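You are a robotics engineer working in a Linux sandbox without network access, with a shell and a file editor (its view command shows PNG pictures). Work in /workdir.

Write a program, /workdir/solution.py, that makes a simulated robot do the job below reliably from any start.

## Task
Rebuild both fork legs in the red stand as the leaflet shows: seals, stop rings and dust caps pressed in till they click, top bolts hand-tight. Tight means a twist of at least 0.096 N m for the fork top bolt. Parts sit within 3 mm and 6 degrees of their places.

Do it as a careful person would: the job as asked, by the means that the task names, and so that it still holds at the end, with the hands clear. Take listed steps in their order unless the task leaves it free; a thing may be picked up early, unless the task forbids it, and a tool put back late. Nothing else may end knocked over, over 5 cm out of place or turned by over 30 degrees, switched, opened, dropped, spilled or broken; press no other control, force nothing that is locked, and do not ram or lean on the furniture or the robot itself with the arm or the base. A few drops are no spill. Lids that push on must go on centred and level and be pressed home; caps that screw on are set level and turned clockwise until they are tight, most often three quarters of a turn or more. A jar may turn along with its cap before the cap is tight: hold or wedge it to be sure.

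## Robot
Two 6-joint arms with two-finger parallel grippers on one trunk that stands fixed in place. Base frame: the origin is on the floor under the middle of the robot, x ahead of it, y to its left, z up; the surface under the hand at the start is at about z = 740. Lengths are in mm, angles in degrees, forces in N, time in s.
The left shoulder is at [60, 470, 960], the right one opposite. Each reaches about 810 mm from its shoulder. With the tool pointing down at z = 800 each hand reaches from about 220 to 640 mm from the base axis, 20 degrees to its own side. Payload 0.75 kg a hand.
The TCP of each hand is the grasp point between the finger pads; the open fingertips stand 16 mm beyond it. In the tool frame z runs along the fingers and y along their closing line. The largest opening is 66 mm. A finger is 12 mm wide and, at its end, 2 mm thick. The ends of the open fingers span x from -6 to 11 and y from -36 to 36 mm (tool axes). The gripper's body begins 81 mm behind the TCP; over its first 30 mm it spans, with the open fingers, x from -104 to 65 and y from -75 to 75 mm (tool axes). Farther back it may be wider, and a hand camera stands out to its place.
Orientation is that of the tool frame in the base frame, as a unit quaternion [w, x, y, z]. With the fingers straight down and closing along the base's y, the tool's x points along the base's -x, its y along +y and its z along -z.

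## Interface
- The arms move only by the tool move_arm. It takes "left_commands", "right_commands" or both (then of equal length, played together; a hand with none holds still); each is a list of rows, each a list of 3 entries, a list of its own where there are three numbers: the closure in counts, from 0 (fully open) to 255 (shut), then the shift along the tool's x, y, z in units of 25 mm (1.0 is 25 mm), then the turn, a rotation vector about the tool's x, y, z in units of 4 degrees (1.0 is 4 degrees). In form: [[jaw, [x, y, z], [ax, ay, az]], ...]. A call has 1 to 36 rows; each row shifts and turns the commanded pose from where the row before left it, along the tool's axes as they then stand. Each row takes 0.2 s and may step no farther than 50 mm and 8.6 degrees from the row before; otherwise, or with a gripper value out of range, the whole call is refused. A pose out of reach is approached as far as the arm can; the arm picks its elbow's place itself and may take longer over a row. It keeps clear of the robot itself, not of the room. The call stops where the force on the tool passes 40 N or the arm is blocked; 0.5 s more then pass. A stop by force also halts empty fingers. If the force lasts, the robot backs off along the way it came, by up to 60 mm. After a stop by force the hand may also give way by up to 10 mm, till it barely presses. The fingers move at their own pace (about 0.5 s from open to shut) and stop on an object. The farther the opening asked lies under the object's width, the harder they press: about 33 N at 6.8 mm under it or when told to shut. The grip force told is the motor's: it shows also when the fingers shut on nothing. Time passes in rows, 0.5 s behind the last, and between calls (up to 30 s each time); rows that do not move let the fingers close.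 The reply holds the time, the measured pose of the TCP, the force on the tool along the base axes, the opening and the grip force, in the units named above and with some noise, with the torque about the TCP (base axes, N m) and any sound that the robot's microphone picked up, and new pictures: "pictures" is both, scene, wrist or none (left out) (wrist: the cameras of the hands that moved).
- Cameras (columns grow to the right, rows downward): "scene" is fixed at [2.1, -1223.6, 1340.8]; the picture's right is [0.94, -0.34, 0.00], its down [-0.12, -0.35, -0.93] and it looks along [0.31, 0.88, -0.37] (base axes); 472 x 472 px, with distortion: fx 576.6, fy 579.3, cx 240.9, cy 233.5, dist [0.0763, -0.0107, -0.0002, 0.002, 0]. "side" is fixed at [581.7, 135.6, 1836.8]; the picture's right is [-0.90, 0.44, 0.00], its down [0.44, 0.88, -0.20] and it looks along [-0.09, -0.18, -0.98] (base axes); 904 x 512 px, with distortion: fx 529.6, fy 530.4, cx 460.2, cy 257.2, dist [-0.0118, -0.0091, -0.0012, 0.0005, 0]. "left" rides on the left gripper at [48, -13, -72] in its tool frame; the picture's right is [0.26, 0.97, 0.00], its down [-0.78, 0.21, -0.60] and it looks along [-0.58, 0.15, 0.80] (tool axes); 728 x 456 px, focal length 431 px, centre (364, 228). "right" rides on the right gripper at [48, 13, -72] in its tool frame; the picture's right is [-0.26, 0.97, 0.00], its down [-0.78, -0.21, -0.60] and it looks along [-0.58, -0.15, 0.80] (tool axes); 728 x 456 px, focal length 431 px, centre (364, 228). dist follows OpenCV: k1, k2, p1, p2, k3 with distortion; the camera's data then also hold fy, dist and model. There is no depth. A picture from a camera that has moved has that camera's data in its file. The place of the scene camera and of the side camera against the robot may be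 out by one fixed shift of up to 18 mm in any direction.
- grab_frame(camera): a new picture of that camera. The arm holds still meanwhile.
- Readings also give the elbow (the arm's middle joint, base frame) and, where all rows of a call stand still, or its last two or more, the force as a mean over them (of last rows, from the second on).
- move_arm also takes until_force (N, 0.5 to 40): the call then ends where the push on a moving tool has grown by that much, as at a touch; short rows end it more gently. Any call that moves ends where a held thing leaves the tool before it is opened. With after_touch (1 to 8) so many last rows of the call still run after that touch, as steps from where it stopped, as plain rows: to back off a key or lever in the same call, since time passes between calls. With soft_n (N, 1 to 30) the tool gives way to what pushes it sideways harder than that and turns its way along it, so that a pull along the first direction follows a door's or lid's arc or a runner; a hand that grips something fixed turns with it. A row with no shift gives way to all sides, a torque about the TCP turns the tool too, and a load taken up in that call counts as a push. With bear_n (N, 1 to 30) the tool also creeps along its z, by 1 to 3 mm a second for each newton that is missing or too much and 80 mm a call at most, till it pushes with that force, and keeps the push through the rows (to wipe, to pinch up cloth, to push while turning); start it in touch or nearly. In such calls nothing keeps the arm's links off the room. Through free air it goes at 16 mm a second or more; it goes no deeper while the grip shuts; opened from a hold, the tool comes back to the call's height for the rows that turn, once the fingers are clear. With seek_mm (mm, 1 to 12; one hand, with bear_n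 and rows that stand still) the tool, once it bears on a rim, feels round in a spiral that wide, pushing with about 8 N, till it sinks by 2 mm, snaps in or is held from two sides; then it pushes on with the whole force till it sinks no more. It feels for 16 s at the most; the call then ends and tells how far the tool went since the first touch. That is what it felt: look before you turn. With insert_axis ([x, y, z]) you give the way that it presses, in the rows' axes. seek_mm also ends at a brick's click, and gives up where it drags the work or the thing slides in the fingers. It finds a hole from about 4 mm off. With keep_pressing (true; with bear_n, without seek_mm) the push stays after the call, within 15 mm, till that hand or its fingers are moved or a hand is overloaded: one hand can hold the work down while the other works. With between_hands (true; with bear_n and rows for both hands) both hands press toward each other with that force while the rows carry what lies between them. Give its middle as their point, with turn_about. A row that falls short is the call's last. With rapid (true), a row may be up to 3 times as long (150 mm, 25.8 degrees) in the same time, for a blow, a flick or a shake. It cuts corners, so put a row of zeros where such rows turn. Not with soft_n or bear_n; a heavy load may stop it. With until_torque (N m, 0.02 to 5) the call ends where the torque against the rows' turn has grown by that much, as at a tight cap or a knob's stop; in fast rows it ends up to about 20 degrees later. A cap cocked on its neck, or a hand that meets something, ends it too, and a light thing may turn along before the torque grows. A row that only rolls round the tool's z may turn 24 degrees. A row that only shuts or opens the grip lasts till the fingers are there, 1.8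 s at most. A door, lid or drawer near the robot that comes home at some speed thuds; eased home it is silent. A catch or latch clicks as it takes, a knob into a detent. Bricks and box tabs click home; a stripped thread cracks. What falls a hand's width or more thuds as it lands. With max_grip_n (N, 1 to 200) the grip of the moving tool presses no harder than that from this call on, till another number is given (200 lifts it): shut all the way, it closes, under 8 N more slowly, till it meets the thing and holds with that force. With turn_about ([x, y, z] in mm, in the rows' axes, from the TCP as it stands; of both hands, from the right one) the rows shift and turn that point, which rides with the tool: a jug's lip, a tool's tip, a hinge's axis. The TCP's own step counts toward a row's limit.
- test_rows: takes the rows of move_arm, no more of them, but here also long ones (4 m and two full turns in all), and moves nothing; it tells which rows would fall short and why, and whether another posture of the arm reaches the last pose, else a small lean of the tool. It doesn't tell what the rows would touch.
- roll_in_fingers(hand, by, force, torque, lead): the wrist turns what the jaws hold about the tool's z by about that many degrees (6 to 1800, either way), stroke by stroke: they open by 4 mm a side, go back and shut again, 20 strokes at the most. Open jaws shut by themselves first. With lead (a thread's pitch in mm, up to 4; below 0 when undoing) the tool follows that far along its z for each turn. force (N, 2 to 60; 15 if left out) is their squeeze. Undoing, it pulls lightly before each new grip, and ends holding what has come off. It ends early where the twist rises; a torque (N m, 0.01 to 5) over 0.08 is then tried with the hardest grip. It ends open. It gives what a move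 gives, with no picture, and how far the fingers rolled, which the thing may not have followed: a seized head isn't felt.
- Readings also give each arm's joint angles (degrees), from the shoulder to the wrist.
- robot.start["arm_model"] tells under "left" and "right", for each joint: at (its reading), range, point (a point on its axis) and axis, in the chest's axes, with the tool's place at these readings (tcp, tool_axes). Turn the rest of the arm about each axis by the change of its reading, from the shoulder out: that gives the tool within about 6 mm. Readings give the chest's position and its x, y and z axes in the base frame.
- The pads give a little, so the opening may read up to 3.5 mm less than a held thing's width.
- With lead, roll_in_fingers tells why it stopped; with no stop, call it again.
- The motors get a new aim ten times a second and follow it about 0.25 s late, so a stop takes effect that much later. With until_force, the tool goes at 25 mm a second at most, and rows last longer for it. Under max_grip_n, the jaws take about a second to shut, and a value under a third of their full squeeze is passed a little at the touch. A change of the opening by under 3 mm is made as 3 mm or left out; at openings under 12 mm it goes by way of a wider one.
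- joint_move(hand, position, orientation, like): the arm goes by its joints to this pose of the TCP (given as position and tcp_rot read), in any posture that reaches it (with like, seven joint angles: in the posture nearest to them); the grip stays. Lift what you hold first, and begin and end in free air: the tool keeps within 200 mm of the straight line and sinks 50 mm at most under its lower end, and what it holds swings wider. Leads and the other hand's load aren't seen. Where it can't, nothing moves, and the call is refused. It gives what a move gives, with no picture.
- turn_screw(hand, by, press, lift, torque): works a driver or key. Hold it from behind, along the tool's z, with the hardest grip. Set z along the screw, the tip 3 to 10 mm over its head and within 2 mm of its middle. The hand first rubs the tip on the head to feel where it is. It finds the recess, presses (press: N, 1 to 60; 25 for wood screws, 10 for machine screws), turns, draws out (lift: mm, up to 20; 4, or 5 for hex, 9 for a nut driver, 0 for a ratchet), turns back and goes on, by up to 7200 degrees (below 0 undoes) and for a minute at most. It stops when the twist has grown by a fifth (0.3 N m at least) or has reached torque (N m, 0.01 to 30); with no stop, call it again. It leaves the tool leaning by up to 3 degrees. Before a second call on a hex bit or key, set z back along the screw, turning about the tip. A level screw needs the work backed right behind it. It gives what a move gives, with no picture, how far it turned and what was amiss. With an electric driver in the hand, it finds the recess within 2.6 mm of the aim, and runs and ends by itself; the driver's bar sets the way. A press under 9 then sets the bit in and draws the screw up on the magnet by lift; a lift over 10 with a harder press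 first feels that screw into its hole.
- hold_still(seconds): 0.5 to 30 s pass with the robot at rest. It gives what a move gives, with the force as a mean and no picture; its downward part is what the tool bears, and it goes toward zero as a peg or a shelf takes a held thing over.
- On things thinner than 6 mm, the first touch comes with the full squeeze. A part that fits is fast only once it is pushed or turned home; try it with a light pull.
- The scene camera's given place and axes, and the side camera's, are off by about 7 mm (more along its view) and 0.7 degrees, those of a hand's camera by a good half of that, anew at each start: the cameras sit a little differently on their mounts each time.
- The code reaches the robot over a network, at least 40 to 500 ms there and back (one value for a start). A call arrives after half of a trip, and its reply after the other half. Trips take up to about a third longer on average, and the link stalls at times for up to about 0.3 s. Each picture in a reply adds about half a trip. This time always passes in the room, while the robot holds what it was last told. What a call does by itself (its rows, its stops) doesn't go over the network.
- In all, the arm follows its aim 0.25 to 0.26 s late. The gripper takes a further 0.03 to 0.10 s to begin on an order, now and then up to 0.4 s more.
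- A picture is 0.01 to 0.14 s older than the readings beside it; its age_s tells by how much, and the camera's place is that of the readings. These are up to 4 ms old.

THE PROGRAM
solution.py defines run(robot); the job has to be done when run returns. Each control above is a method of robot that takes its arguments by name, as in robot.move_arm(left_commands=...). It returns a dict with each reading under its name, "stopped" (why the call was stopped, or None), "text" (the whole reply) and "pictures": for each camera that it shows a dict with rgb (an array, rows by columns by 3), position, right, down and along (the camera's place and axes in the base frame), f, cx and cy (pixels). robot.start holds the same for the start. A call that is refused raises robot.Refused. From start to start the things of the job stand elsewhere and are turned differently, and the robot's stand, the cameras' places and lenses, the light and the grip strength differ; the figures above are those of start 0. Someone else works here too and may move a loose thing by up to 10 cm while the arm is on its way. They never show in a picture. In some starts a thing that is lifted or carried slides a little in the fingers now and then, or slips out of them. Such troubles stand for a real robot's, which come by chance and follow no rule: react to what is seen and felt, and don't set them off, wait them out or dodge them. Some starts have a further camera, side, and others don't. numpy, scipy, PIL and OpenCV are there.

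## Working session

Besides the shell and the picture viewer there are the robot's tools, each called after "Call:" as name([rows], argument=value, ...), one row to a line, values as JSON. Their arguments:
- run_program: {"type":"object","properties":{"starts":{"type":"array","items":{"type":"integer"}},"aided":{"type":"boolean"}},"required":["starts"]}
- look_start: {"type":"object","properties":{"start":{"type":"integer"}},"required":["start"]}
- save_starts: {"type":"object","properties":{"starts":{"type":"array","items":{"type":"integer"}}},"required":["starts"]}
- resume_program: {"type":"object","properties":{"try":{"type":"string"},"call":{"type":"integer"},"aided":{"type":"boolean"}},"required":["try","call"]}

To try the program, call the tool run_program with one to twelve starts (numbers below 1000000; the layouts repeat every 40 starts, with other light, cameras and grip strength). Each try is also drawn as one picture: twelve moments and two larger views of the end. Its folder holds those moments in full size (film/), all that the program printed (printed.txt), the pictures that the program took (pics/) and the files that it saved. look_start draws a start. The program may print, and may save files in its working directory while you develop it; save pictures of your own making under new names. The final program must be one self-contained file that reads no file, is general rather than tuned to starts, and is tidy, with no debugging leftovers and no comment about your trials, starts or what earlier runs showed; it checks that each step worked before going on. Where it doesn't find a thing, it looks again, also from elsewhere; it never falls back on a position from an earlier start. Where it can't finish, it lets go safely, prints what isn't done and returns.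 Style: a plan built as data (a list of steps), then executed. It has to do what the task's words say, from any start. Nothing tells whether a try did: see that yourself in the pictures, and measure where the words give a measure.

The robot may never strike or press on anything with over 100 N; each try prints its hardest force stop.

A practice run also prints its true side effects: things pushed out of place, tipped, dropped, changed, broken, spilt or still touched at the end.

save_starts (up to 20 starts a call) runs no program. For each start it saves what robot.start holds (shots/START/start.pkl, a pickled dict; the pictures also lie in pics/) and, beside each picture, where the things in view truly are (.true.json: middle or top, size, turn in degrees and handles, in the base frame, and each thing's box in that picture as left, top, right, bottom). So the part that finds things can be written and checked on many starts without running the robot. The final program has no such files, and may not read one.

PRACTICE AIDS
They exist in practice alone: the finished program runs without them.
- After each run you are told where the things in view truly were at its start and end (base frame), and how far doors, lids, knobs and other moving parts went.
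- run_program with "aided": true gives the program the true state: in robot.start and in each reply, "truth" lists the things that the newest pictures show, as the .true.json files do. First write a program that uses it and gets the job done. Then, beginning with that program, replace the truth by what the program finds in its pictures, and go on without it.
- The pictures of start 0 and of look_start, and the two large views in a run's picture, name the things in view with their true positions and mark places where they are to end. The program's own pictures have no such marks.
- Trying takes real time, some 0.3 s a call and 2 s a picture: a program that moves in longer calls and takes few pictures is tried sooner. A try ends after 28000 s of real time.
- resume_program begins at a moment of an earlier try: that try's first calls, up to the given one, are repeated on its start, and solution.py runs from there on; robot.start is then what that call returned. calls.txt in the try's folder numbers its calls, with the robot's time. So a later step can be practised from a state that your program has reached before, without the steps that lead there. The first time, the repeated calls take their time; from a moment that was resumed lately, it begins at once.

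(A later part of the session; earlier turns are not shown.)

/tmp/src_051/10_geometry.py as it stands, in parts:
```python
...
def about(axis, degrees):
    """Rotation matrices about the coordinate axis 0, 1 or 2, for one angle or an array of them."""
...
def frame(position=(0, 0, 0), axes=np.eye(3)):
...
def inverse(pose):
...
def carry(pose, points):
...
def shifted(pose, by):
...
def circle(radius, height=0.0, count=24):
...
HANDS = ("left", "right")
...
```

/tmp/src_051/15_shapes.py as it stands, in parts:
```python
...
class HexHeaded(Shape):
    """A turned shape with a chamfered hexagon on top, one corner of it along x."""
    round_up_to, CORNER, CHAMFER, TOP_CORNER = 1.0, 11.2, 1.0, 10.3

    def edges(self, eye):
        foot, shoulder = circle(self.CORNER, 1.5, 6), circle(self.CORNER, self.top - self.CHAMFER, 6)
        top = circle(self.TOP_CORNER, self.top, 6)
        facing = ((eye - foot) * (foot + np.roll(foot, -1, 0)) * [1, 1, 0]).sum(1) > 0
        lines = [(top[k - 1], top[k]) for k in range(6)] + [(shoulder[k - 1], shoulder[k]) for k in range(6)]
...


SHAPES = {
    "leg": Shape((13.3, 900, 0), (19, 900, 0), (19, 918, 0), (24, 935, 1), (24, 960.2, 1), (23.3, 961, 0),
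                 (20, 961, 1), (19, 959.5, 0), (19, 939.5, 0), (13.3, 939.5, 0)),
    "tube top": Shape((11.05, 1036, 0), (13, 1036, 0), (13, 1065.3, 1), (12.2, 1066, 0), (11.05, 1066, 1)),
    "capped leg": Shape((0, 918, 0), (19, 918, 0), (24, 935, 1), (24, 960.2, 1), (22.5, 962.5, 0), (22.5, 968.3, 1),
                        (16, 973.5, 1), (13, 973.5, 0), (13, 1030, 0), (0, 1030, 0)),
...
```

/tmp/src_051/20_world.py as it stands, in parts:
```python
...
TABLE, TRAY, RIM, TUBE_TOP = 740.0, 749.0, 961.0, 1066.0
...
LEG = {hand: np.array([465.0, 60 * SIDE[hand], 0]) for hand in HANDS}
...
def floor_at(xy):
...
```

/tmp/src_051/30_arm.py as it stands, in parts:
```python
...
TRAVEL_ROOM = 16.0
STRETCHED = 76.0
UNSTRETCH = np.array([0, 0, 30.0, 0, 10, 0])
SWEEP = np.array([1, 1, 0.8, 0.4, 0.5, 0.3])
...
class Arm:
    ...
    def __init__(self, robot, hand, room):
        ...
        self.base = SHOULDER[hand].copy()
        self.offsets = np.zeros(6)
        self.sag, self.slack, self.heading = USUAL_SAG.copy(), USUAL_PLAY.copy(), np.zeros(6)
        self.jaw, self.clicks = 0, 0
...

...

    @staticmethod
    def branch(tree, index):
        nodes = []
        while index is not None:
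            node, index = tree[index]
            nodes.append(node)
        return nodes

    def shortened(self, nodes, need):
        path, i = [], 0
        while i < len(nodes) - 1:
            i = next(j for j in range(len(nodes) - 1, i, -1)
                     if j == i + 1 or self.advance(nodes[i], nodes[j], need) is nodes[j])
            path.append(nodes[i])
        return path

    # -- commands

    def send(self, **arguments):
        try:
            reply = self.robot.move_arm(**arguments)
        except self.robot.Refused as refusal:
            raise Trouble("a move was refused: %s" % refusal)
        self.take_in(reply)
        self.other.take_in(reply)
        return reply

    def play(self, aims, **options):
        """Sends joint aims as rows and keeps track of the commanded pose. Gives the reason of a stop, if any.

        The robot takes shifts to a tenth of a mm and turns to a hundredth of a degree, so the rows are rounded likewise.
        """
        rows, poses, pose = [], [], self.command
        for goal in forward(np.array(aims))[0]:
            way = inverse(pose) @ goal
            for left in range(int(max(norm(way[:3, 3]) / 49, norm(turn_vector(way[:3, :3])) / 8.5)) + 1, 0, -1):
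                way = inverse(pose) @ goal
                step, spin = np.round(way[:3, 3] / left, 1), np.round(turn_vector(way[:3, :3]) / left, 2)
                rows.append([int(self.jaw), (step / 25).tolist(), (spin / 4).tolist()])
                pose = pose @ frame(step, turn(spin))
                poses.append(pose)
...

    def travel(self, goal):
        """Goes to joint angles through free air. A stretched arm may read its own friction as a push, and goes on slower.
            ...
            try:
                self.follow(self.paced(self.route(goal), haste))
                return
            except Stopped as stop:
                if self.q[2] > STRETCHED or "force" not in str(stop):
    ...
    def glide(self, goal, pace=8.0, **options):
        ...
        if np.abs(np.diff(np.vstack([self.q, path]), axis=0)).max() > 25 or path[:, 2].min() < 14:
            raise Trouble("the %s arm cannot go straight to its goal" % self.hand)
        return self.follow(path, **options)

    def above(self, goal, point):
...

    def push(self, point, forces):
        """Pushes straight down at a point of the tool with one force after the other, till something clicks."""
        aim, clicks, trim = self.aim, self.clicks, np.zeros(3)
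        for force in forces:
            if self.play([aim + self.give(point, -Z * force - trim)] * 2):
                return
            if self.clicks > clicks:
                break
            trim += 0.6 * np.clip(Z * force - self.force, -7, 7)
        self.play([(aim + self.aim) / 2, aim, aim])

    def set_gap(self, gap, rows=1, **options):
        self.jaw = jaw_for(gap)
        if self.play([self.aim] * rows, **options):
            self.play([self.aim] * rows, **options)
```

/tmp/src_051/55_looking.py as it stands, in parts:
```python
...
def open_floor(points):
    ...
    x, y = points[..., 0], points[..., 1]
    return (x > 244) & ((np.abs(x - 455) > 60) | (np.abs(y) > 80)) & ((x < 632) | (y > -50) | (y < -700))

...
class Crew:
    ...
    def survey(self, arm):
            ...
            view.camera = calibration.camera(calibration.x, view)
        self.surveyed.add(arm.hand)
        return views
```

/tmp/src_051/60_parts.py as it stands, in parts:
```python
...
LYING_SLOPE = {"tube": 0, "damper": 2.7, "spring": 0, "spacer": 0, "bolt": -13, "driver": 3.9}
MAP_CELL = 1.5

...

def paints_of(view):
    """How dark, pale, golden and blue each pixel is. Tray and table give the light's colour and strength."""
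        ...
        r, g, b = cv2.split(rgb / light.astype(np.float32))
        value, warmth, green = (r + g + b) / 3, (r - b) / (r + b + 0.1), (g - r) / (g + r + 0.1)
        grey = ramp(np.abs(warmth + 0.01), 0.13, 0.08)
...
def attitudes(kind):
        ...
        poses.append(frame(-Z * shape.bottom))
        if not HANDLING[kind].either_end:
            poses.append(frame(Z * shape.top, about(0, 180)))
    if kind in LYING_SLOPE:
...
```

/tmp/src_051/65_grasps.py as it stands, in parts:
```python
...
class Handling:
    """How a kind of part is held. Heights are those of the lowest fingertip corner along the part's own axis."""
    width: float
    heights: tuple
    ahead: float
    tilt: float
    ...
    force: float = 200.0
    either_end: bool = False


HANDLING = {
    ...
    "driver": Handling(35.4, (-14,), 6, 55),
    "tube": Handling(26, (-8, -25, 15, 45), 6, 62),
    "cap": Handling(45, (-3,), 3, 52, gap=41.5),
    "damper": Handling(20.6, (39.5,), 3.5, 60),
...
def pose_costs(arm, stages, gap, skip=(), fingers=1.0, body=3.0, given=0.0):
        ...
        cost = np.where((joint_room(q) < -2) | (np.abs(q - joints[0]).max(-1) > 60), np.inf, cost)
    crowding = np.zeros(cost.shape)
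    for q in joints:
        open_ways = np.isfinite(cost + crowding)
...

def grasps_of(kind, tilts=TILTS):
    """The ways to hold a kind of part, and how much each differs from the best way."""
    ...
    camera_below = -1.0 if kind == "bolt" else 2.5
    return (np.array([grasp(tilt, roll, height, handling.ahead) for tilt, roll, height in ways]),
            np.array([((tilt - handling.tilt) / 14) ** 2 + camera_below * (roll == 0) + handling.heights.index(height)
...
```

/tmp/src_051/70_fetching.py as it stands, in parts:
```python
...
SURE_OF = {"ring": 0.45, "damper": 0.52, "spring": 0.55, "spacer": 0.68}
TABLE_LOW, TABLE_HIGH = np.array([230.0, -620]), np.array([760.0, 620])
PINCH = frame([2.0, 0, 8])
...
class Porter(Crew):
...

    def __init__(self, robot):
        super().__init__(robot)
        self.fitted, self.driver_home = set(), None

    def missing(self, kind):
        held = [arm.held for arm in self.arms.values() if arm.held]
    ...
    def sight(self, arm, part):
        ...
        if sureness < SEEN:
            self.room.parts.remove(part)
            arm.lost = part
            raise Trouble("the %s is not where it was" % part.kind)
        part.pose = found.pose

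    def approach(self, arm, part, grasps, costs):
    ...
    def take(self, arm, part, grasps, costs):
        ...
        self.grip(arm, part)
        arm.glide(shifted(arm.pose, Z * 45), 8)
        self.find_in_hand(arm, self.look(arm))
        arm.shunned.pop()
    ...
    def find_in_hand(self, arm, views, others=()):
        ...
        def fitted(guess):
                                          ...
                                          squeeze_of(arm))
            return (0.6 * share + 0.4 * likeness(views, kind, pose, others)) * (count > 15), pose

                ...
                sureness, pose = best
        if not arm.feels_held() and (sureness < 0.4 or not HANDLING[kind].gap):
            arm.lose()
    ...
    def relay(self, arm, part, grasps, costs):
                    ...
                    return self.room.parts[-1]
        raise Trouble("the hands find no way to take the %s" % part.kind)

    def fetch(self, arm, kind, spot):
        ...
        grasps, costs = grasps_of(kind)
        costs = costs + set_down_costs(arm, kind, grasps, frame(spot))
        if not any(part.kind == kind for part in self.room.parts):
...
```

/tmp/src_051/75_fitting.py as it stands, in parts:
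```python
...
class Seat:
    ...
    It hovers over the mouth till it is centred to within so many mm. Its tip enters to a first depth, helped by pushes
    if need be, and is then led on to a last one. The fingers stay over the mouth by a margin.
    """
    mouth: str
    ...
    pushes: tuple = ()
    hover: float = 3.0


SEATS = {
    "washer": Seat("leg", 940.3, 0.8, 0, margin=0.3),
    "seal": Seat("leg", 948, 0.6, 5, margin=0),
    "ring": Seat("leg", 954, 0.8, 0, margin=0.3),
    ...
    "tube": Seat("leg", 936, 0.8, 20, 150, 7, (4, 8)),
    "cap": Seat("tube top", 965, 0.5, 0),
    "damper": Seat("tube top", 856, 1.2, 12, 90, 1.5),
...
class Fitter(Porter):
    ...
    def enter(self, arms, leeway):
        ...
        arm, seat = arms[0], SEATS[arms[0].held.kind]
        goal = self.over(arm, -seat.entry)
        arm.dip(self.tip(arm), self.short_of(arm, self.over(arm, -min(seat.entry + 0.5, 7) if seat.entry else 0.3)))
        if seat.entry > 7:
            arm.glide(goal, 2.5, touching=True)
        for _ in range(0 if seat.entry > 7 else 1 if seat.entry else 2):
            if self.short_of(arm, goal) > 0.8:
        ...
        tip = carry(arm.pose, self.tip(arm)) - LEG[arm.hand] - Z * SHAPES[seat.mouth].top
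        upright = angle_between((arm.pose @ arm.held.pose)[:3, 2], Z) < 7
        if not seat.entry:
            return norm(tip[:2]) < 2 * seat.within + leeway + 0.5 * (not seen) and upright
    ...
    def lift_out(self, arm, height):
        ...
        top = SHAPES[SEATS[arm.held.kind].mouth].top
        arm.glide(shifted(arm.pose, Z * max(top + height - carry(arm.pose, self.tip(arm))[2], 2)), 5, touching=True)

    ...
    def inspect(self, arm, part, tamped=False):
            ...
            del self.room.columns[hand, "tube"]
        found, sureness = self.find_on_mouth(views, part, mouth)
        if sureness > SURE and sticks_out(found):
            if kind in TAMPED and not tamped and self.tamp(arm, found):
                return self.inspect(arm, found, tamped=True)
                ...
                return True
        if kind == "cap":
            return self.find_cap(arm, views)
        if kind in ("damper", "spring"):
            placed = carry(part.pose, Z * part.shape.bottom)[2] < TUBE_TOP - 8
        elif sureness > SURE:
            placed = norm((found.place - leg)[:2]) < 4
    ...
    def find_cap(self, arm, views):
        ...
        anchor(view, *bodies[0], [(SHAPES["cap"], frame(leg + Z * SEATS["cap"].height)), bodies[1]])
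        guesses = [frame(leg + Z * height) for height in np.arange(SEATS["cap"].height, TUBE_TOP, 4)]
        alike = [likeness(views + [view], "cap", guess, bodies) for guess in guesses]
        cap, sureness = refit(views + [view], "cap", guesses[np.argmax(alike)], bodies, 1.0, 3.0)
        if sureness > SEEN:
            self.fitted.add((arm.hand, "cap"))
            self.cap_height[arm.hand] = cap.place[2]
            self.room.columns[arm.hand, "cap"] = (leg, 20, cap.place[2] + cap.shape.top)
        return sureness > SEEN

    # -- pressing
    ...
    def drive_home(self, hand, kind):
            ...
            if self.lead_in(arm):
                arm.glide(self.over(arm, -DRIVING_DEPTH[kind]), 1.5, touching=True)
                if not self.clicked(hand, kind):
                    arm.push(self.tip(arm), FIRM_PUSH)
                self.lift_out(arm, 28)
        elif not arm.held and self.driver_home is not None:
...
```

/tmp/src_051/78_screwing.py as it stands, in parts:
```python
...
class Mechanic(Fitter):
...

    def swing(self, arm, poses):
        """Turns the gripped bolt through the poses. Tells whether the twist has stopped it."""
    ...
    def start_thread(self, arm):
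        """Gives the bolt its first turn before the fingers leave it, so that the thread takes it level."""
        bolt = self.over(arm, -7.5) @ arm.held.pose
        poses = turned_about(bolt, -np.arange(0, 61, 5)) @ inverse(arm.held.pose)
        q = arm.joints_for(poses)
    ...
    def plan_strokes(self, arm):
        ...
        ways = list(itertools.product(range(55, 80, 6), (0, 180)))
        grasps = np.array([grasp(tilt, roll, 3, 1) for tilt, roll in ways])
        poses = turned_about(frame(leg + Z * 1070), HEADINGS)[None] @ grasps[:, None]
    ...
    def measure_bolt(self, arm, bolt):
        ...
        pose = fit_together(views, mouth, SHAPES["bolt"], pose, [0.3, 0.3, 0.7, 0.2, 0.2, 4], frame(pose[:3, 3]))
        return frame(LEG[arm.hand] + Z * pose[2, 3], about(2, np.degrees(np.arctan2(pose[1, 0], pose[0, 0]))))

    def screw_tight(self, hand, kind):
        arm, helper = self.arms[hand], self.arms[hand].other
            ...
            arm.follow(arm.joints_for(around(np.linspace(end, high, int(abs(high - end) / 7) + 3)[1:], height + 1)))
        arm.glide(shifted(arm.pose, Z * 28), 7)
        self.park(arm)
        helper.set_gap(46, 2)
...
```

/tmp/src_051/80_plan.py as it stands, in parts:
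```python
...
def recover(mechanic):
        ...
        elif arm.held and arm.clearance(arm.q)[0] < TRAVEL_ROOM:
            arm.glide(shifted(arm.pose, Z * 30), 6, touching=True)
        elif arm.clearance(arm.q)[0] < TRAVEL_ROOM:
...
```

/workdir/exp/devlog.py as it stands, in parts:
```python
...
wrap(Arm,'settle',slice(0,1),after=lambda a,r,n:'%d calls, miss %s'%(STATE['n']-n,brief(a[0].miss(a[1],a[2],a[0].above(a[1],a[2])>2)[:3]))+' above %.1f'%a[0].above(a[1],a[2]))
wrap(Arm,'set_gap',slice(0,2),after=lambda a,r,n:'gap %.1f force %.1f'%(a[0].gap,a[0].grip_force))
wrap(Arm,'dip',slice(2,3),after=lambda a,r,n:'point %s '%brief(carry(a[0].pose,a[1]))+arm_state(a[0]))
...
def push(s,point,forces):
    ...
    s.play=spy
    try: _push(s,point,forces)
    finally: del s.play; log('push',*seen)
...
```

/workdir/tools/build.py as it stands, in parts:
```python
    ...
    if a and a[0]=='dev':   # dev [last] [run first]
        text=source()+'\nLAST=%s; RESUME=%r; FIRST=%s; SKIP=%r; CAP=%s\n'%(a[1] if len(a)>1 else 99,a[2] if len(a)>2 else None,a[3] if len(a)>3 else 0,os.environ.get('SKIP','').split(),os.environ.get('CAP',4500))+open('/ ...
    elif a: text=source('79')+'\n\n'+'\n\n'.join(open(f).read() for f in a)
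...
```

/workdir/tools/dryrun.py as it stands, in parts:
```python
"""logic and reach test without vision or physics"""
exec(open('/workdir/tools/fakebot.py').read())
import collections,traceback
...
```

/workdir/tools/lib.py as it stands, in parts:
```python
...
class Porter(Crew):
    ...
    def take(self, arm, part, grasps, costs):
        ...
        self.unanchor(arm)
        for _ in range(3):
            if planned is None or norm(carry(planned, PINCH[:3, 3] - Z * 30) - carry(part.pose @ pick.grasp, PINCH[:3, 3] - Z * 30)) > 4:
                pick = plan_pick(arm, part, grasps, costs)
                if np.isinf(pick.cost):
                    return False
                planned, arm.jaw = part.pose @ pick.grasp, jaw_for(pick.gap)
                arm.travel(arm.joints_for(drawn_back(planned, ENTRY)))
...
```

```bash
cd /workdir; cat > /tmp/e1.py <<'EOF'
import sys; sys.path.insert(0,'/workdir/tools')
from ed import *
# A light
between('src/60_parts.py','def paints_of(view):','        value, warmth, green','''def light_in(view):
    """The light's colour and strength as tray and table show them, if the view shows enough of these."""
    cells = floor_cells((260, -500), (610, 500))
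    cells[:, 2] = floor_at(cells[:, :2])
    cells = cells[view.shows(cells, STAND + LEGS, 3)]
    if len(cells) <= 30:
        return None
    return np.median(sample(view.rgb, view.project(cells)) / np.where(cells[:, 2:] == TRAY, TRAY_COLOUR, WOOD_COLOUR), 0)


def paints_of(view):
    """How dark, pale, golden and blue each pixel is, in the light that its camera has seen from high up."""
    if view.paints is None:
        light, here = view.arm.light, light_in(view)
        if here is not None:
            light = light * np.clip(here.mean() / light.mean(), 0.85, 1.1)
        r, g, b = cv2.split(cv2.GaussianBlur((view.rgb / (255 * light)).astype(np.float32), (0, 0), 0.6))
''')
sub('src/30_arm.py','''        self.offsets = np.zeros(6)
''','''        self.offsets, self.mount, self.light = np.zeros(6), NOMINAL_MOUNT[hand], np.full(3, 0.53)
''')
sub('src/55_looking.py','''        self.surveyed.add(arm.hand)
''','''        arm.light = np.median([light for light in map(light_in, views) if light is not None] or [arm.light], 0)
        self.surveyed.add(arm.hand)
''')
# B
sub('src/55_looking.py','''    return (x > 244) & ((np.abs(x - 455) > 60) | (np.abs(y) > 80)) & ((x < 632) | (y > -50) | (y < -700))''',
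'''    return (x > 244) & (y < 492) & ((np.abs(x - 455) > 60) | (np.abs(y) > 80)) & ((x < 632) | (y > -50) | (y < -700))''')
sub('src/70_fetching.py','np.array([760.0, 620])','np.array([760.0, 530])')
sub('src/70_fetching.py','''            self.room.parts.remove(part)
            arm.lost = part
            raise Trouble("the %s is not where it was" % part.kind)
        part.pose = found.pose
''','''            self.mislay(arm, part, "the %s is not where it was" % part.kind)
        part.pose = found.pose

    def mislay(self, arm, part, why):
        """Takes a loose part for lost, so that it is looked for anew."""
        self.room.parts.remove(part)
        arm.lost = part
        raise Trouble(why)
''')
sub('src/70_fetching.py','''        raise Trouble("the hands find no way to take the %s" % part.kind)''','''        self.mislay(arm, part, "the hands find no way to take the %s" % part.kind)''')
# C
sub('src/60_parts.py','''        if not HANDLING[kind].either_end:
            poses.append''','''        if kind in OVERTURNING:
            poses.append''')
sub('src/60_parts.py','MAP_CELL = 1.5','OVERTURNING = ("driver", "cap", "bolt")\nMAP_CELL = 1.5')
# E hexagon
sub('src/15_shapes.py','''    """A turned shape with a chamfered hexagon on top, one corner of it along x."""''','''    """A turned shape with a chamfered hexagon on top, turned so that fingers which close along y grip it best."""''')
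sub('src/15_shapes.py','''        foot, shoulder = circle(self.CORNER, 1.5, 6), circle(self.CORNER, self.top - self.CHAMFER, 6)
        top = circle(self.TOP_CORNER, self.top, 6)
''','''        foot, shoulder, top = [circle(radius, height, 12)[1::2] for radius, height in (
            (self.CORNER, 1.5), (self.CORNER, self.top - self.CHAMFER), (self.TOP_CORNER, self.top))]
''')
# F
between('src/70_fetching.py','            return (0.6 * share','        if not arm.feels_held() and (sureness','''            return (0.6 * share + 0.4 * likeness(views, kind, pose, others)) * (count > 15), share, pose

        sureness, share, pose = fitted(tool @ arm.held.pose)
        if sureness < 0.62:
            guesses = [shifted(pivot @ frame(np.zeros(3), about(1, swing)) @ inverse(PINCH) @ arm.held.pose, -Z * slide)
                       for slide in (0, 5, 10) for swing in (0, 7, -7, 15, -15, 28, -28) if slide or swing]
            guesses.sort(key=lambda guess: -likeness(views, kind, guess, others))
            best = max(map(fitted, guesses[:2]), key=lambda fit: fit[0])
            if best[0] > max(0.55 if others else 0.42, sureness + 0.08) and best[1] > share:
                sureness, _, pose = best
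''')
EOF
python3 /tmp/e1.py; cat tools/dryrun.py; cat tools/dev.py; grep -n "mount" src/30_arm.py src/50_calibration.py | head
```

```text
"""logic and reach test without vision or physics"""
exec(open('/workdir/tools/fakebot.py').read())
import collections,traceback
KIND={'spring spacer':'spacer','fork oil seal':'seal','fork dust cap':'cap','fork top bolt':'bolt'}
def parts_of(k):
    d=kit(k); P=[Part(kind,holder_pose(kind,h)) for h in HANDS for kind in HOLDERS]+[Part('driver',frame(DRIVER_HOME))]
    for t in truth(k):
        if t['name'] in KIND:
            c=np.array(t['centre'])-d; R=np.eye(3)
            if t['tilt']>50: R=about(2,t['yaw']+90)@about(1,t['tilt'])
            elif t['tilt']>1: R=about(1,-t['tilt']) if c[0]<400 else about(1,t['tilt'])
            P.append(Part(KIND[t['name']],frame(c,R)))
    rng=np.random.default_rng(k)
    for kind in ('cap','bolt','seal','spacer'):
        while sum(p.kind==kind for p in P)<2:
            c=np.array([rng.uniform(320,480),rng.uniform(-460,-110),0]); c[2]=floor_at(c[:2])-SHAPES[kind].bottom
            r=Room(); r.parts=P
            if r.distance(c[None]+Z*25+circle(30))[0:].min()>16 and not any(taken(c+e,P) for e in circle(32)) and abs(abs(c[1])-385)>32: P.append(Part(kind,frame(c)))
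    return P
class Dry(FakeBot):
    def move_arm(s,**kw):
        r=super().move_arm(**kw)
        for h in HANDS:
            if s.jaw[h]==255: r[h+'_finger_gap']=s.width[h]
        if s.snap: r['text']='heard: snap'; s.snap=False
        return r
def dry(k,verbose=False):
    d=kit(k); bot=Dry(k); bot.width={h:25.3 for h in HANDS}; bot.snap=False; m=Mechanic(bot); t0=time.time(); g=globals(); notes=[]
    for h in HANDS: m.calibrations[h]=Calibration(m.arms[h],d+[4,0,0])
    m.room.put_robot(-d); m.room.parts=parts_of(k)
    g['anchor']=lambda *a,**k:True; g['fit_together']=lambda v,kn,s,p,*a:p; g['refit']=lambda v,kind,p,*a,**k:(Part(kind,p),.55)
    View.__init__=lambda s,arm,p:s.__dict__.update(arm=arm,camera=arm.pose@arm.mount)
    m.find_in_hand=lambda *a:True; m.search=lambda *a:None; View.shows=lambda s,p,*a:np.ones(len(p),bool); m.find_cap=lambda *a:True
    grip=m.grip
    def grip2(arm,part): bot.width[arm.hand]=HANDLING[part.kind].width-1; grip(arm,part)
    m.grip=grip2
    def push(s,point,forces): bot.snap=len(forces)>1
    Arm.push=push
    def inspect(arm,part):
        leg=LEG[arm.hand]; kind=part.kind
        if kind=='tube': m.room.columns[arm.hand,'tube']=(leg,13,TUBE_TOP)
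        m.views_of(arm,leg+Z*mouth_of(arm.hand,'cap' if kind=='tube' else kind)[0].top,35 if kind in OUT_IN_THE_OPEN else 65)
        if kind in('seal',) and not m.tamp(arm,Part(kind,frame(leg+Z*(mouth_of(arm.hand,kind)[0].top+3),about(0,20)))): notes.append('untamped '+arm.hand[0]+kind)
        if kind=='cap': m.cap_height[arm.hand]=965; m.room.columns[arm.hand,'cap']=(leg,20,CAP_TOP)
        if kind=='bolt': m.room.columns[arm.hand,'tube']=(leg,13,TUBE_TOP+19)
        m.fitted.add((arm.hand,kind)); return True
    m.inspect=inspect; relay=m.relay
    def relay2(arm,part,*a): notes.append('relay '+part.kind); return relay(arm,part,*a)
    m.relay=relay2; plan=m.plan_strokes; state={}
    def plan2(arm):
        r=plan(arm); bot.width={arm.hand:18.3,arm.other.hand:25.3}; state['z']=1069.; notes.append('strokes %s tilt %.0f roll %s %d..%d'%(arm.hand[0],angle_between(r[1][:3,2],-Z),r[1][2,0]>0,r[2],r[3])); return r
    m.plan_strokes=plan2
    def mb(arm,b): state['z']=max(state['z']-.4,1067.5); return frame(LEG[arm.hand]+Z*state['z'],b[:3,:3])
    m.measure_bolt=mb; watch=m.watch
    def watch2(arm,t):
        r=watch(arm,t)
        if len(r)<2: notes.append('unwatched '+arm.hand[0]+'-'+arm.held.kind)
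        return r
    m.watch=watch2; move=bot.move_arm; worst=[99,None]
    for step in make_plan(m):
        t=bot.t; c=time.time()
        try:
            for a in step.actions: a(m,step.leg,step.kind)
        except Trouble as e:
            notes.append('%s-%s: %s'%(step.leg[0],step.kind,e))
            if verbose: traceback.print_exc()
            for a in m.arms.values(): a.held=None; a.claims=[]
            try: recover(m)
            except Trouble as e: notes.append('RECOVER %s'%e)
        if verbose: print(step.leg,step.kind,'%.0f s, cpu %.1f'%(bot.t-t,time.time()-c))
    print(k,d[:2].astype(int),'sim %.0f calls %d pics %d cpu %.0f'%(bot.t,bot.calls,bot.pics,time.time()-t0),'; '.join(notes),flush=True)
if sys.argv[0].endswith('dryrun.py'):
    for k in sys.argv[1:]:
        if k!='-v': dry(int(k),'-v' in sys.argv)
import sys,pickle,time
import os; os.path.exists("/workdir/view/a.png") and os.remove("/workdir/view/a.png")
sys.path.insert(0,'/workdir/tools')
import build
exec(build.source(),globals())
from mont import mont
from scipy.optimize import least_squares
np.set_printoptions(precision=2,suppress=True,linewidth=170)
class FakeArm:
    def __init__(s,mount): s.mount=mount; s.other=s; s.room=Room()
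    def pose_at(s,q): return q
def fake(rgb,cam,mount,gap,other=None,ogap=66):
    v=View.__new__(View); v.arm=FakeArm(mount); v.gap=gap; v.other_q=frame([0,0,3000]) if other is None else other; v.other_gap=ogap; v.rgb=rgb; v.focal=430.6
    v.middle=np.array([363.5,227.5]); v.image=packed(cv2.GaussianBlur(np.sqrt(rgb/np.float32(256)),(0,0),0.7),np.uint16); v.camera=cam; v.mask=None; v.paints=None; return v
def shots(run):
    S=pickle.load(open(f'/workdir/runs/{run}/shots.pkl','rb')); V=[]
    for s in S:
        v=fake(s['rgb'],s['cam'],s['mount'],s['gap'],s.get('tool2'),s.get('gap2',66)); v.s=s; V.append(v)
    return V
def draw(v,bodies,scale=3,pad=25,extra=None,gamma=.75,size=None,others=()):
    P=[]
    for shape,pose in bodies:
        p,t=shape.edges(carry(inverse(pose),v.camera[:3,3])); p=carry(pose,p); P.append(p[v.shows(p,others)])
    if extra is not None: P.append(extra)
    uv=v.project(np.vstack(P))
    if not len(uv): return np.zeros((10,10,3),np.uint8)
    lo=np.maximum(uv.min(0)-pad,0).astype(int); hi=np.minimum(uv.max(0)+pad,[728,456]).astype(int)
    if size: scale=size/max(hi-lo)
    im=cv2.resize((255*(v.rgb[lo[1]:hi[1],lo[0]:hi[0]]/255.)**gamma).astype(np.uint8),None,fx=scale,fy=scale,interpolation=cv2.INTER_CUBIC)
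    for u in (uv-lo+.5)*scale-.5: cv2.circle(im,tuple(np.rint(u*8).astype(int).tolist()),8,(255,0,255),-1,cv2.LINE_AA,3)
    return im
def radial(v,pose,z,r0,r1,others=()):
    rs=np.arange(r0,r1,.05); P=np.array([carry(pose,circle(r,z,180)) for r in rs]); ok=v.shows(P[-1],others)&v.shows(P[0],others)
    C=sample(v.image,v.project(P.reshape(-1,3)).reshape(len(rs),180,2))[:,ok]; g=np.median(norm(C[6:]-C[:-6]),1)
    return [(round(float(rs[i+3]),2),round(float(g[i]),2)) for i in range(2,len(g)-2) if g[i]==g[max(0,i-6):i+7].max() and g[i]>.15]

def told_camera(picture):
    axes = np.c_[picture["right"], picture["down"], picture["along"]]
    return frame(picture["position"], Rotation.from_matrix(axes).as_matrix())
def overlay(v,P,scale=1,gamma=.8):
    im=cv2.resize((255*(v.rgb/255.)**gamma).astype(np.uint8),None,fx=scale,fy=scale,interpolation=cv2.INTER_CUBIC)
    for u in (v.project(P)+.5)*scale-.5: cv2.circle(im,tuple(np.rint(u*8).astype(int).tolist()),8,(255,0,255),-1,cv2.LINE_AA,3)
    return im
src/30_arm.py:45:        self.offsets, self.mount, self.light = np.zeros(6), NOMINAL_MOUNT[hand], np.full(3, 0.53)
src/50_calibration.py:3:# Joint offsets, the shoulder's place against the kit, and the shift and turn of the camera's mount.
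src/50_calibration.py:108:    def mount(self, x):
src/50_calibration.py:112:        return shifted(forward(view.q + x[:6])[0], SHOULDER[self.arm.hand] + x[6:9]) @ self.mount(x)
src/50_calibration.py:115:        self.x, self.arm.offsets, self.arm.mount = x, x[:6], self.mount(x)
src/50_calibration.py:151:                yield Edges(view, *finger_edges(view), lambda y: inverse(self.mount(y)))
```

```bash
cd /workdir; cat > /tmp/e2.py <<'EOF'
import sys; sys.path.insert(0,'/workdir/tools')
from ed import *
sub('tools/dev.py','s.mount=mount; s.other=s;','s.mount=mount; s.light=np.full(3,.53); s.other=s;')
# G
sub('src/30_arm.py','STRETCHED = 76.0\n','''# Elbow angles under which friction may read as a push, and under which it does when shoulder and elbow turn against each other.
STRETCHED, STRETCHED_OUT = 76.0, 50.0
''')
sub('src/30_arm.py','''            try:
                self.follow(self.paced(self.route(goal), haste))
''','''            try:
                self.unstretch(goal)
                self.follow(self.paced(self.route(goal), haste))
''')
sub('src/30_arm.py','''    def travel(self, goal):''','''    def unstretch(self, goal):
        """Begins a way that bends a stretched arm with the shoulder alone and then the elbow alone, if there is room."""
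        for lift in (12, 7) * int(self.q[2] < min(STRETCHED_OUT, goal[2] - 12)):
            raised = self.q - [0, lift, 0, 0, 0, 0]
            bent = raised + [0, 0, lift + 2, 0, 0, 0]
            ways = np.vstack([np.linspace(self.q, raised, 8), np.linspace(raised, bent, 8)])
            room = self.clearance(ways)
            if room.min() > min(room[0] - 1, TRAVEL_ROOM):
                self.follow(self.paced([raised - [0, 0, 0.3, 0, 0, 0]], 1.0))
                self.follow(self.paced([bent + [0, 0.3, 0, 0, 0, 0]], 1.0))
                return

    def travel(self, goal):''')
sub('src/30_arm.py','''            raise Trouble("the %s arm cannot go straight to its goal" % self.hand)
        return self.follow(path, **options)
''','''            raise NoWay("the %s arm cannot go straight to its goal" % self.hand)
        return self.follow(path, **options)

    def rise(self, height, pace=8.0, guided=False):
        """Lifts the tool straight up or else by the shoulder alone, as a stretched arm does unless its load is in a guide."""
        goal, tcp = shifted(self.pose, Z * height), np.zeros(3)
        try:
            if self.q[2] > STRETCHED_OUT or guided:
                stopped = self.glide(goal, pace, touching=True)
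                if not stopped:
                    return
                if self.q[2] > STRETCHED:
                    raise Stopped("the %s arm was %s" % (self.hand, stopped))
        except NoWay:
            pass
        raised = self.dipped(self.q, tcp, self.above(goal, tcp)) - [0, 0, 0.3, 0, 0, 0]
        self.follow(np.linspace(self.q, raised, int(height / pace) + 3)[1:])
''')
between('src/30_arm.py','    def push(self, point, forces):','    def set_gap','''    def push(self, point, forces):
        """Pushes straight down at a point of the tool with one force after the other, till something clicks.

        Gives the reason of a stop, if any.
        """
        aim, clicks, trim, last = self.aim, self.clicks, np.zeros(3), 0.0
        for force in forces:
            pressing = aim + self.give(point, -Z * force - trim)
            stopped = self.play(list(np.linspace(self.aim, pressing, int(min(force - last, 6) / 1.5) + 2)[1:]) + [pressing])
            if stopped:
                return stopped
            if self.clicks > clicks:
                break
            trim, last = trim + 0.6 * np.clip(Z * force - self.force, -7, 7), force
        return self.play(list(np.linspace(self.aim, aim, int(last / 8) + 3)[1:]) + [aim])

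''')
sub('src/70_fetching.py','''        arm.glide(shifted(arm.pose, Z * 45), 8)
        self.find_in_hand''','''        arm.rise(45)
        self.find_in_hand''')
sub('src/75_fitting.py','''        arm.glide(shifted(arm.pose, Z * max(top + height - carry(arm.pose, self.tip(arm))[2], 2)), 5, touching=True)''',
'''        depth = top - carry(arm.pose, self.tip(arm))[2]
        arm.rise(max(depth + height, 2), 5, guided=depth > 12)''')
sub('src/80_plan.py','''            arm.glide(shifted(arm.pose, Z * 30), 6, touching=True)''','''            arm.rise(30, 6)''')
sub('src/78_screwing.py','''        arm.glide(shifted(arm.pose, Z * 28), 7)
''','''        arm.rise(28)
''')
sub('src/65_grasps.py','''    crowding = np.zeros(cost.shape)
''','''    cost = cost + (np.maximum(STRETCHED_OUT + 4 - np.min(joints, 0)[..., 2], 0) / 4.5) ** 2
    crowding = np.zeros(cost.shape)
''')
sub('src/65_grasps.py','''    """How a kind of part is held. Heights are those of the lowest fingertip corner along the part's own axis."""''',
'''    """How a kind of part is held. Heights are those of the lowest fingertip corner along the part's own axis.

    Rubber is held at a gap, other parts with a force. A part that is held far off its middle swings by some degrees.
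    """''')
sub('src/65_grasps.py','''    either_end: bool = False
''','''    either_end: bool = False
    swing: float = 0.0
''')
sub('src/65_grasps.py','''(-8, -25, 15, 45), 6, 62),''','''(-8, -25, 15, 45), 6, 62, swing=9),''')
sub('src/65_grasps.py','''def grasps_of(kind, tilts=TILTS):''','''def grasps_of(kind, tilts=TILTS, swung=False):''')
sub('src/65_grasps.py','''    return (np.array([grasp(tilt, roll, height, handling.ahead) for tilt, roll, height in ways]),''',
'''    return (np.array([grasp(tilt - swung * handling.swing * (height > 30), roll, height, handling.ahead)
                      for tilt, roll, height in ways]),''')
sub('src/70_fetching.py','''        costs = costs + set_down_costs(arm, kind, grasps, frame(spot))''','''        costs = costs + set_down_costs(arm, kind, grasps_of(kind, swung=True)[0], frame(spot))''')
sub('src/75_fitting.py','''                arm.glide(self.over(arm, -DRIVING_DEPTH[kind]), 1.5, touching=True)
                if not self.clicked(hand, kind):
                    arm.push(self.tip(arm), FIRM_PUSH)
''','''                for _ in range(3):
                    arm.glide(self.over(arm, -DRIVING_DEPTH[kind]), 1.5, touching=True)
                    stopped = not self.clicked(hand, kind) and arm.push(self.tip(arm), FIRM_PUSH)
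                    if not stopped or self.short_of(arm, self.over(arm, 0)) > -2:
                        break
''')
# C
sub('src/75_fitting.py','''    if need be, and is then led on to a last one. The fingers stay over the mouth by a margin.
''','''    if need be and at no more than a slant, and is then led on to a last one. The fingers stay over the mouth by a
    margin. A part that the grip makes oval is eased to a wider gap before it enters.
''')
sub('src/75_fitting.py','''    hover: float = 3.0
''','''    hover: float = 3.0
    slant: float = 7.0
    eased: float = 0.0
''')
sub('src/75_fitting.py','Seat("leg", 948, 0.6, 5, margin=0),','Seat("leg", 948, 0.6, 5, margin=0, slant=17),')
sub('src/75_fitting.py','[:3, 2], Z) < 7\n','[:3, 2], Z) < seat.slant\n')
# D
sub('src/75_fitting.py','Seat("tube top", 965, 0.5, 0),','Seat("tube top", 965, 0.5, 6, 24, pushes=(2,), slant=10, eased=44.3),')
sub('src/65_grasps.py','gap=41.5','gap=40.6')
sub('src/75_fitting.py','''        goal = self.over(arm, -seat.entry)
        arm.dip(''','''        goal = self.over(arm, -seat.entry)
        if seat.eased > arm.gap + 1:
            arm.dip(self.tip(arm), self.short_of(arm, self.over(arm, 0.3)))
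            arm.set_gap(seat.eased, 2)
        arm.dip(''')
sub('src/75_fitting.py','''                return True
            self.lift_out(arm, 22)
''','''                return True
            if seat.eased:
                arm.set_gap(HANDLING[kind].gap, 2)
            self.lift_out(arm, 22)
''')
sub('src/75_fitting.py','''        found, sureness = self.find_on_mouth(views, part, mouth)
        if sureness > SURE and sticks_out(found):
''','''        if kind == "cap":
            return self.find_cap(arm, views) or self.find_perched_cap(arm, views)
        found, sureness = self.find_on_mouth(views, part, mouth)
        if sureness > SURE and sticks_out(found):
''')
sub('src/75_fitting.py','''        if kind == "cap":
            return self.find_cap(arm, views)
''','')
sub('src/75_fitting.py','''        if sureness > SEEN:
            self.fitted.add((arm.hand, "cap"))
            self.cap_height[arm.hand] = cap.place[2]
            self.room.columns[arm.hand, "cap"] = (leg, 20, cap.place[2] + cap.shape.top)
        return sureness > SEEN
''','''        if sureness < SEEN or cap.place[2] > TUBE_TOP - 8:
            return False
        self.fitted.add((arm.hand, "cap"))
        self.cap_height[arm.hand] = cap.place[2]
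        self.room.columns[arm.hand, "cap"] = (leg, 20, cap.place[2] + cap.shape.top)
        return True

    def find_perched_cap(self, arm, views):
        """Tells whether the dust cap is caught on the tube's top, from where it can be taken up anew."""
        perched = Part("cap", frame(LEG[arm.hand] + Z * (TUBE_TOP + 8)))
        cap, sureness = self.find_on_mouth(views, perched, mouth_of(arm.hand, "cap"))
        if sureness > 0.42:
            self.room.parts.append(cap)
        return sureness > 0.42
''')
sub('src/75_fitting.py','np.arange(SEATS["cap"].height, TUBE_TOP, 4)]','np.arange(SEATS["cap"].height, TUBE_TOP + 10, 4)]')
# E
between('src/78_screwing.py','    def screw_tight','        arm.rise(28)','''    @staticmethod
    def grip_head(arm, goal, pinch):
        """Shuts the fingers on the bolt's head, a little higher each time that they meet its flange instead."""
        for lift in (0, 1.2, 2.4):
            arm.glide(shifted(goal, Z * (lift + 0.2)))
            arm.settle(shifted(goal, Z * lift), pinch, 0.9, 2.5, 3)
            arm.set_gap(0, 2, max_grip_n=200)
            if 16.5 < arm.gap < 23.5:
                return
            arm.set_gap(33, 1)
        raise Trouble("the fingers have missed the bolt's head")

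    def screw_tight(self, hand, kind):
        arm, helper = self.arms[hand], self.arms[hand].other
        hold, way, high, low = self.plan_strokes(arm)
        flats = 60 * max(1, round((high - low) / 60))
        lead, pinch = min(flats - (high - low), 12), carry(inverse(way), Z * 7)

        def around(headings, height):
            return turned_about(frame(LEG[hand] + Z * height), headings) @ way

        self.park(arm)
        self.hold_tube(helper, hold)
        bolt = frame(LEG[hand] + Z * self.bolt_height.get(hand, SEATS[kind].height))
        arm.jaw = jaw_for(33)
        arm.travel(arm.joints_for(around(high, bolt[2, 3] + 24)))
        bolt = self.measure_bolt(arm, bolt)
        arm.glide(around(high, bolt[2, 3] + 1), 5)
        stops, past_seat, turned = 0, 0.0, 0.0
        while stops < 2 and past_seat < 720:
            if turned > 3400:
                raise Trouble("the bolt does not go down")
            bolt = self.measure_bolt(arm, bolt)
            height, seated = bolt[2, 3], bolt[2, 3] < BOLT_SEATED + 0.7
            start = min(high, high + lead - (high + lead + 8 - np.degrees(np.arctan2(bolt[1, 0], bolt[0, 0]))) % 60 + 8)
            start = max(start, low + 12)
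            self.grip_head(arm, around(start, height + 0.3), pinch)
            tight = self.swing(arm, around(np.linspace(start, low, int((start - low) / (3 if seated else 7)) + 2)[1:], height - 1))
            end = heading_of(arm.pose)
            stops, turned = (stops + tight) * seated, turned + max(start - end, 30)
            past_seat += (start - end) * (height < BOLT_SEATED + 0.2)
            bolt = frame(LEG[hand] + Z * height, about(2, end))
            arm.set_gap(33, 1)
            arm.follow(arm.joints_for(around(np.linspace(end, high, int(abs(high - end) / 7) + 3)[1:], height + 1)))
''')
sub('src/78_screwing.py','grasp(tilt, roll, 3, 1) for','grasp(tilt, roll, 4.3, 1) for')
sub('src/78_screwing.py','''        return frame(LEG[arm.hand] + Z * pose[2, 3], about''','''        self.bolt_height[arm.hand] = pose[2, 3]
        return frame(LEG[arm.hand] + Z * pose[2, 3], about''')
sub('src/78_screwing.py','''    def swing(self''','''    def __init__(self, robot):
        super().__init__(robot)
        self.bolt_height = {}

    def swing(self''')
sub('src/78_screwing.py','''        bolt = self.over(arm, -7.5) @ arm.held.pose
''','''        self.bolt_height.pop(arm.hand, None)
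        bolt = self.over(arm, -7.5) @ arm.held.pose
''')
sub('exp/devlog.py',"    try: _push(s,point,forces)","    try: return _push(s,point,forces)")
sub('exp/devlog.py',"wrap(Arm,'set_gap'","wrap(Arm,'rise',slice(0,2),after=lambda a,r,n:arm_state(a[0]))\nwrap(Arm,'set_gap'")
sub('exp/devlog.py'," find_cap "," find_cap find_perched_cap ")
EOF
python3 /tmp/e2.py; grep -n "measure_bolt\|swing\|set_gap" runs/051_start44/log.txt | tail -40 | cut -c1-200
```

```text
2456:1481   4118   set_gap left 0 -> None gap 21.0 force 32.9
2457:1482   4126   swing left -> False heading -78 gap 21.0 tq [-0.29, -0.24, 0.22] helper gap 25.5
2458:1483   4127   set_gap left 33 -> None gap 33.0 force 0.0
2462:1485   4132   measure_bolt left -> [465.0, 60.0, 1068.0]^[0.0, 0.0, 57.3] yaw -76 TRUE [464.0, 61.0, 1068.0] tilt 0 yaw -45.0
2465:1488   4137   set_gap left 0 -> None gap 21.0 force 32.6
2466:1489   4144   swing left -> False heading -78 gap 21.0 tq [-0.33, -0.28, 0.19] helper gap 25.5
2467:1490   4144   set_gap left 33 -> None gap 33.0 force 0.0
2471:1492   4149   measure_bolt left -> [465.0, 60.0, 1068.0]^[0.0, 0.0, 57.3] yaw -74 TRUE [464.0, 61.0, 1068.0] tilt 0 yaw -104.0
2474:1494   4152   set_gap left 0 -> None gap 21.0 force 32.6
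2475:1495   4160   swing left -> False heading -78 gap 21.0 tq [-0.12, 0.08, -0.02] helper gap 25.5
2476:1496   4162   set_gap left 33 -> None gap 33.0 force 0.1
2480:1498   4166   measure_bolt left -> [465.0, 60.0, 1067.6]^[0.0, 0.0, 57.3] yaw -76 TRUE [464.0, 61.0, 1068.0] tilt 0 yaw -162.0
2483:1503   4175   set_gap left 0 -> None gap 21.0 force 33.4
2484:1504   4181   swing left -> False heading -77 gap 18.2 tq [-0.15, -0.16, 0.33] helper gap 25.5
2485:1505   4182   set_gap left 33 -> None gap 33.2 force 0.0
2489:1507   4186   measure_bolt left -> [465.0, 60.0, 1067.2]^[0.0, 0.0, 57.3] yaw -48 TRUE [464.0, 61.0, 1068.0] tilt 0 yaw 162.0
2492:1512   4196   set_gap left 0 -> None gap 24.5 force 33.7
2495:1513   4197     set_gap left 34.50 -> None gap 34.5 force 0.0
2496:1515   4201     set_gap right 35.50 -> None gap 35.5 force 0.1
2504:1521   4218     set_gap right 0 -> None gap 25.5 force 32.9
2511:1525   4230     set_gap left 44.50 -> None gap 44.5 force 0.1
2512:1527   4234     set_gap right 35.50 -> None gap 35.5 force 0.0
2532:1536   4264     set_gap right 0 -> None gap 25.2 force 33.1
2539:1539   4272     set_gap left 42.50 -> None gap 42.5 force 0.1
2540:1541   4276     set_gap right 35.20 -> None gap 35.2 force 0.0
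2603:1616   4546     set_gap right 0 -> None gap 25.5 force 33.2
2610:1620   4558     set_gap left 42.50 -> None gap 42.5 force 0.1
2611:1622   4562     set_gap right 35.50 -> None gap 35.5 force 0.0
2631:1631   4588     set_gap right 0 -> None gap 25.2 force 32.8
2638:1635   4600     set_gap left 42.50 -> None gap 42.5 force 0.0
2639:1637   4604     set_gap right 35.20 -> None gap 35.2 force 0.0
2659:1646   4633     set_gap right 0 -> None gap 25.2 force 33.3
2666:1650   4646     set_gap left 42.50 -> None gap 42.5 force 0.0
2667:1652   4650     set_gap right 35.20 -> None gap 35.2 force 0.1
2687:1661   4678     set_gap right 0 -> None gap 25.5 force 32.8
2694:1665   4690     set_gap left 42.50 -> None gap 42.5 force 0.1
2695:1667   4694     set_gap right 35.50 -> None gap 35.5 force 0.1
2715:1678   4726     set_gap right 0 -> None gap 25.5 force 33.3
2723:1682   4738     set_gap left 42.50 -> None gap 42.5 force 0.0
2724:1684   4742     set_gap right 35.50 -> None gap 35.5 force 0.1
```

```bash
cd /workdir; export OMP_NUM_THREADS=1; (timeout 280 python3 tools/dryrun.py 3 & timeout 280 python3 tools/dryrun.py 22; wait) 2>&1 | tail -20
```

```text
22 [150 -50] sim 2733 calls 1013 pics 267 cpu 40 strokes r tilt 61 roll False 63..3; relay seal; l-seal: the hands find no way to take the seal; strokes l tilt 67 roll False -24..-54
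3 [0 0] sim 1928 calls 705 pics 280 cpu 59 relay bolt; l-bolt: the hands find no way to take the bolt; strokes r tilt 55 roll False 63..3
```

```bash
cd /workdir; cat > tools/reach.py <<'EOF'
"""for each layout: can each loose part be taken directly / by relay"""
exec(open('/workdir/tools/dryrun.py').read().split("if sys.argv[0]")[0])
def setup(k):
    d=kit(k); bot=Dry(k); bot.width={h:25.3 for h in HANDS}; bot.snap=False; m=Mechanic(bot)
    for h in HANDS: m.calibrations[h]=Calibration(m.arms[h],d+[4,0,0])
    m.room.put_robot(-d); m.room.parts=parts_of(k)
    for a in m.arms.values(): a.q=PARKED.copy()
    return m
def check(k):
    m=setup(k); out=[]
    for kind in ('seal','cap','spacer','bolt'):
        P=sorted([p for p in m.room.parts if p.kind==kind],key=lambda p:-p.place[1])
        for hand,part in zip(HANDS,P):
            arm=m.arms[hand]; grasps,costs=grasps_of(kind)
            costs=costs+set_down_costs(arm,kind,grasps,frame(LEG[hand]+Z*(SHAPES[SEATS[kind].mouth].top+5-SHAPES[kind].bottom)))
            c=plan_pick(arm,part,grasps,costs).cost
            if c>22:
                rests=m.rests(arm,kind); G=grasps_of(kind,ALL_TILTS)[0]
                r=[min(plan_pick(p,part,G,set_down_costs(p,kind,G,rest)).cost for rest in rests[:3]) for p in (arm,arm.other)]
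                out.append('%s-%s %s up %.2f direct %.0f relay %.0f/%.0f'%(hand[0],kind,part.place.round().astype(int).tolist(),part.pose[2,2],c,*r))
    print(k,kit(k)[:2].astype(int),'; '.join(out),flush=True)
if sys.argv[0].endswith('reach.py'):
    for k in sys.argv[1:]: check(int(k))
EOF
export OMP_NUM_THREADS=1; (timeout 500 python3 tools/reach.py $(seq 0 19) > /tmp/r1.txt & timeout 500 python3 tools/reach.py $(seq 20 39) > /tmp/r2.txt; wait); cat /tmp/r1.txt /tmp/r2.txt | grep -v '\] $'
```

```text
3 [0 0] l-bolt [633, -24, 753] up -0.31 direct inf relay inf/inf
11 [  50 -100] l-seal [314, -63, 754] up 1.00 direct inf relay inf/0
12 [ 50 -50] l-seal [341, -77, 754] up 1.00 direct 33 relay 30/6
22 [150 -50] l-seal [329, -75, 754] up 1.00 direct inf relay inf/inf
28 [100 -50] r-spacer [622, -239, 750] up 0.00 direct 22 relay 45/inf
34 [50 50] l-bolt [631, 294, 753] up -0.16 direct inf relay 0/inf
```

```bash
cd /workdir; cat > tools/t1.py <<'EOF'
exec(open('/workdir/tools/reach.py').read().split("if sys.argv[0].endswith('reach")[0])
m=setup(22); arm=m.arms['left']; kind='seal'
print([(p.kind,p.place.round().tolist()) for p in m.room.parts if p.kind not in HOLDERS])
part=max([p for p in m.room.parts if p.kind==kind],key=lambda p:p.place[1])
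G=grasps_of(kind,ALL_TILTS)[0]
for rest in m.rests(arm,kind):
    print(rest[:3,3],[ (set_down_costs(p,kind,G,rest).min(), plan_pick(p,part,G,np.zeros(len(G))).cost) for p in (arm,arm.other)])
m=setup(3); arm=m.arms['left']; kind='bolt'
print([(p.kind,p.place.round().tolist(),p.pose[:3,2].round(2).tolist()) for p in m.room.parts if p.kind not in HOLDERS])
part=max([p for p in m.room.parts if p.kind==kind],key=lambda p:p.place[1])
G=grasps_of(kind,ALL_TILTS)[0]
for rest in m.rests(arm,kind)[:3]:
    print(rest[:3,3],[ (set_down_costs(p,kind,G,rest).min(), plan_pick(p,part,G,np.zeros(len(G))).cost) for p in (arm,arm.other)])
print([t for t in truth(3) if 'bolt' in t['name'] or 'leaf' in t['name']])
EOF
OMP_NUM_THREADS=1 timeout 200 python3 tools/t1.py; ls shots/3/pics
```

```text
[('driver', [335.0, 0.0, 779.0]), ('spacer', [426.0, 298.0, 762.0]), ('spacer', [275.0, -376.0, 753.0]), ('seal', [329.0, -75.0, 754.0]), ('cap', [337.0, 72.0, 757.0]), ('bolt', [477.0, 293.0, 761.0]), ('seal', [449.0, -205.0, 754.0]), ('cap', [328.0, -266.0, 758.0]), ('bolt', [417.0, -442.0, 752.0])]
[440. 240. 754.] [(np.float64(0.0), inf), (np.float64(inf), np.float64(0.0))]
[320. 200. 754.] [(np.float64(0.0), inf), (np.float64(inf), np.float64(0.0))]
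[('driver', [335.0, 0.0, 779.0], [0.0, 0.0, 1.0]), ('spacer', [466.0, 234.0, 762.0], [0.0, 0.0, 1.0]), ('spacer', [438.0, -262.0, 762.0], [0.0, 0.0, 1.0]), ('seal', [323.0, -90.0, 754.0], [0.0, 0.0, 1.0]), ('cap', [338.0, 65.0, 757.0], [0.0, 0.0, 1.0]), ('bolt', [633.0, -24.0, 753.0], [-0.95, -0.05, -0.31]), ('seal', [337.0, -177.0, 754.0], [0.0, 0.0, 1.0]), ('cap', [383.0, -279.0, 758.0], [0.0, 0.0, 1.0]), ('bolt', [368.0, -350.0, 762.0], [0.0, 0.0, 1.0])]
[420.  300.  761.5] [(np.float64(0.0), inf), (np.float64(inf), inf)]
[420.  300.  760.7] [(np.float64(0.0), inf), (np.float64(inf), inf)]
[420.  300.  760.7] [(np.float64(0.0), inf), (np.float64(inf), inf)]
[{'name': 'fork top bolt', 'centre': [633.0, -24.0, 753.0], 'size': [26.0, 26.0, 25.0], 'yaw': 93.0, 'tilt': 108, 'foot_top_z': [737.0, 769.0]}]
000_left.json
000_left.png
000_left.true.json
000_right.json
000_right.png
000_right.true.json
000_scene.json
000_scene.png
000_scene.true.json
000_side.json
000_side.png
000_side.true.json
```

```bash
cd /workdir; python3 -c "
from PIL import Image
a=Image.open('shots/3/pics/000_side.png'); a.crop((330,100,750,420)).resize((1050,800),Image.LANCZOS).save('view/a.png')"
```

```text
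(no output)
```

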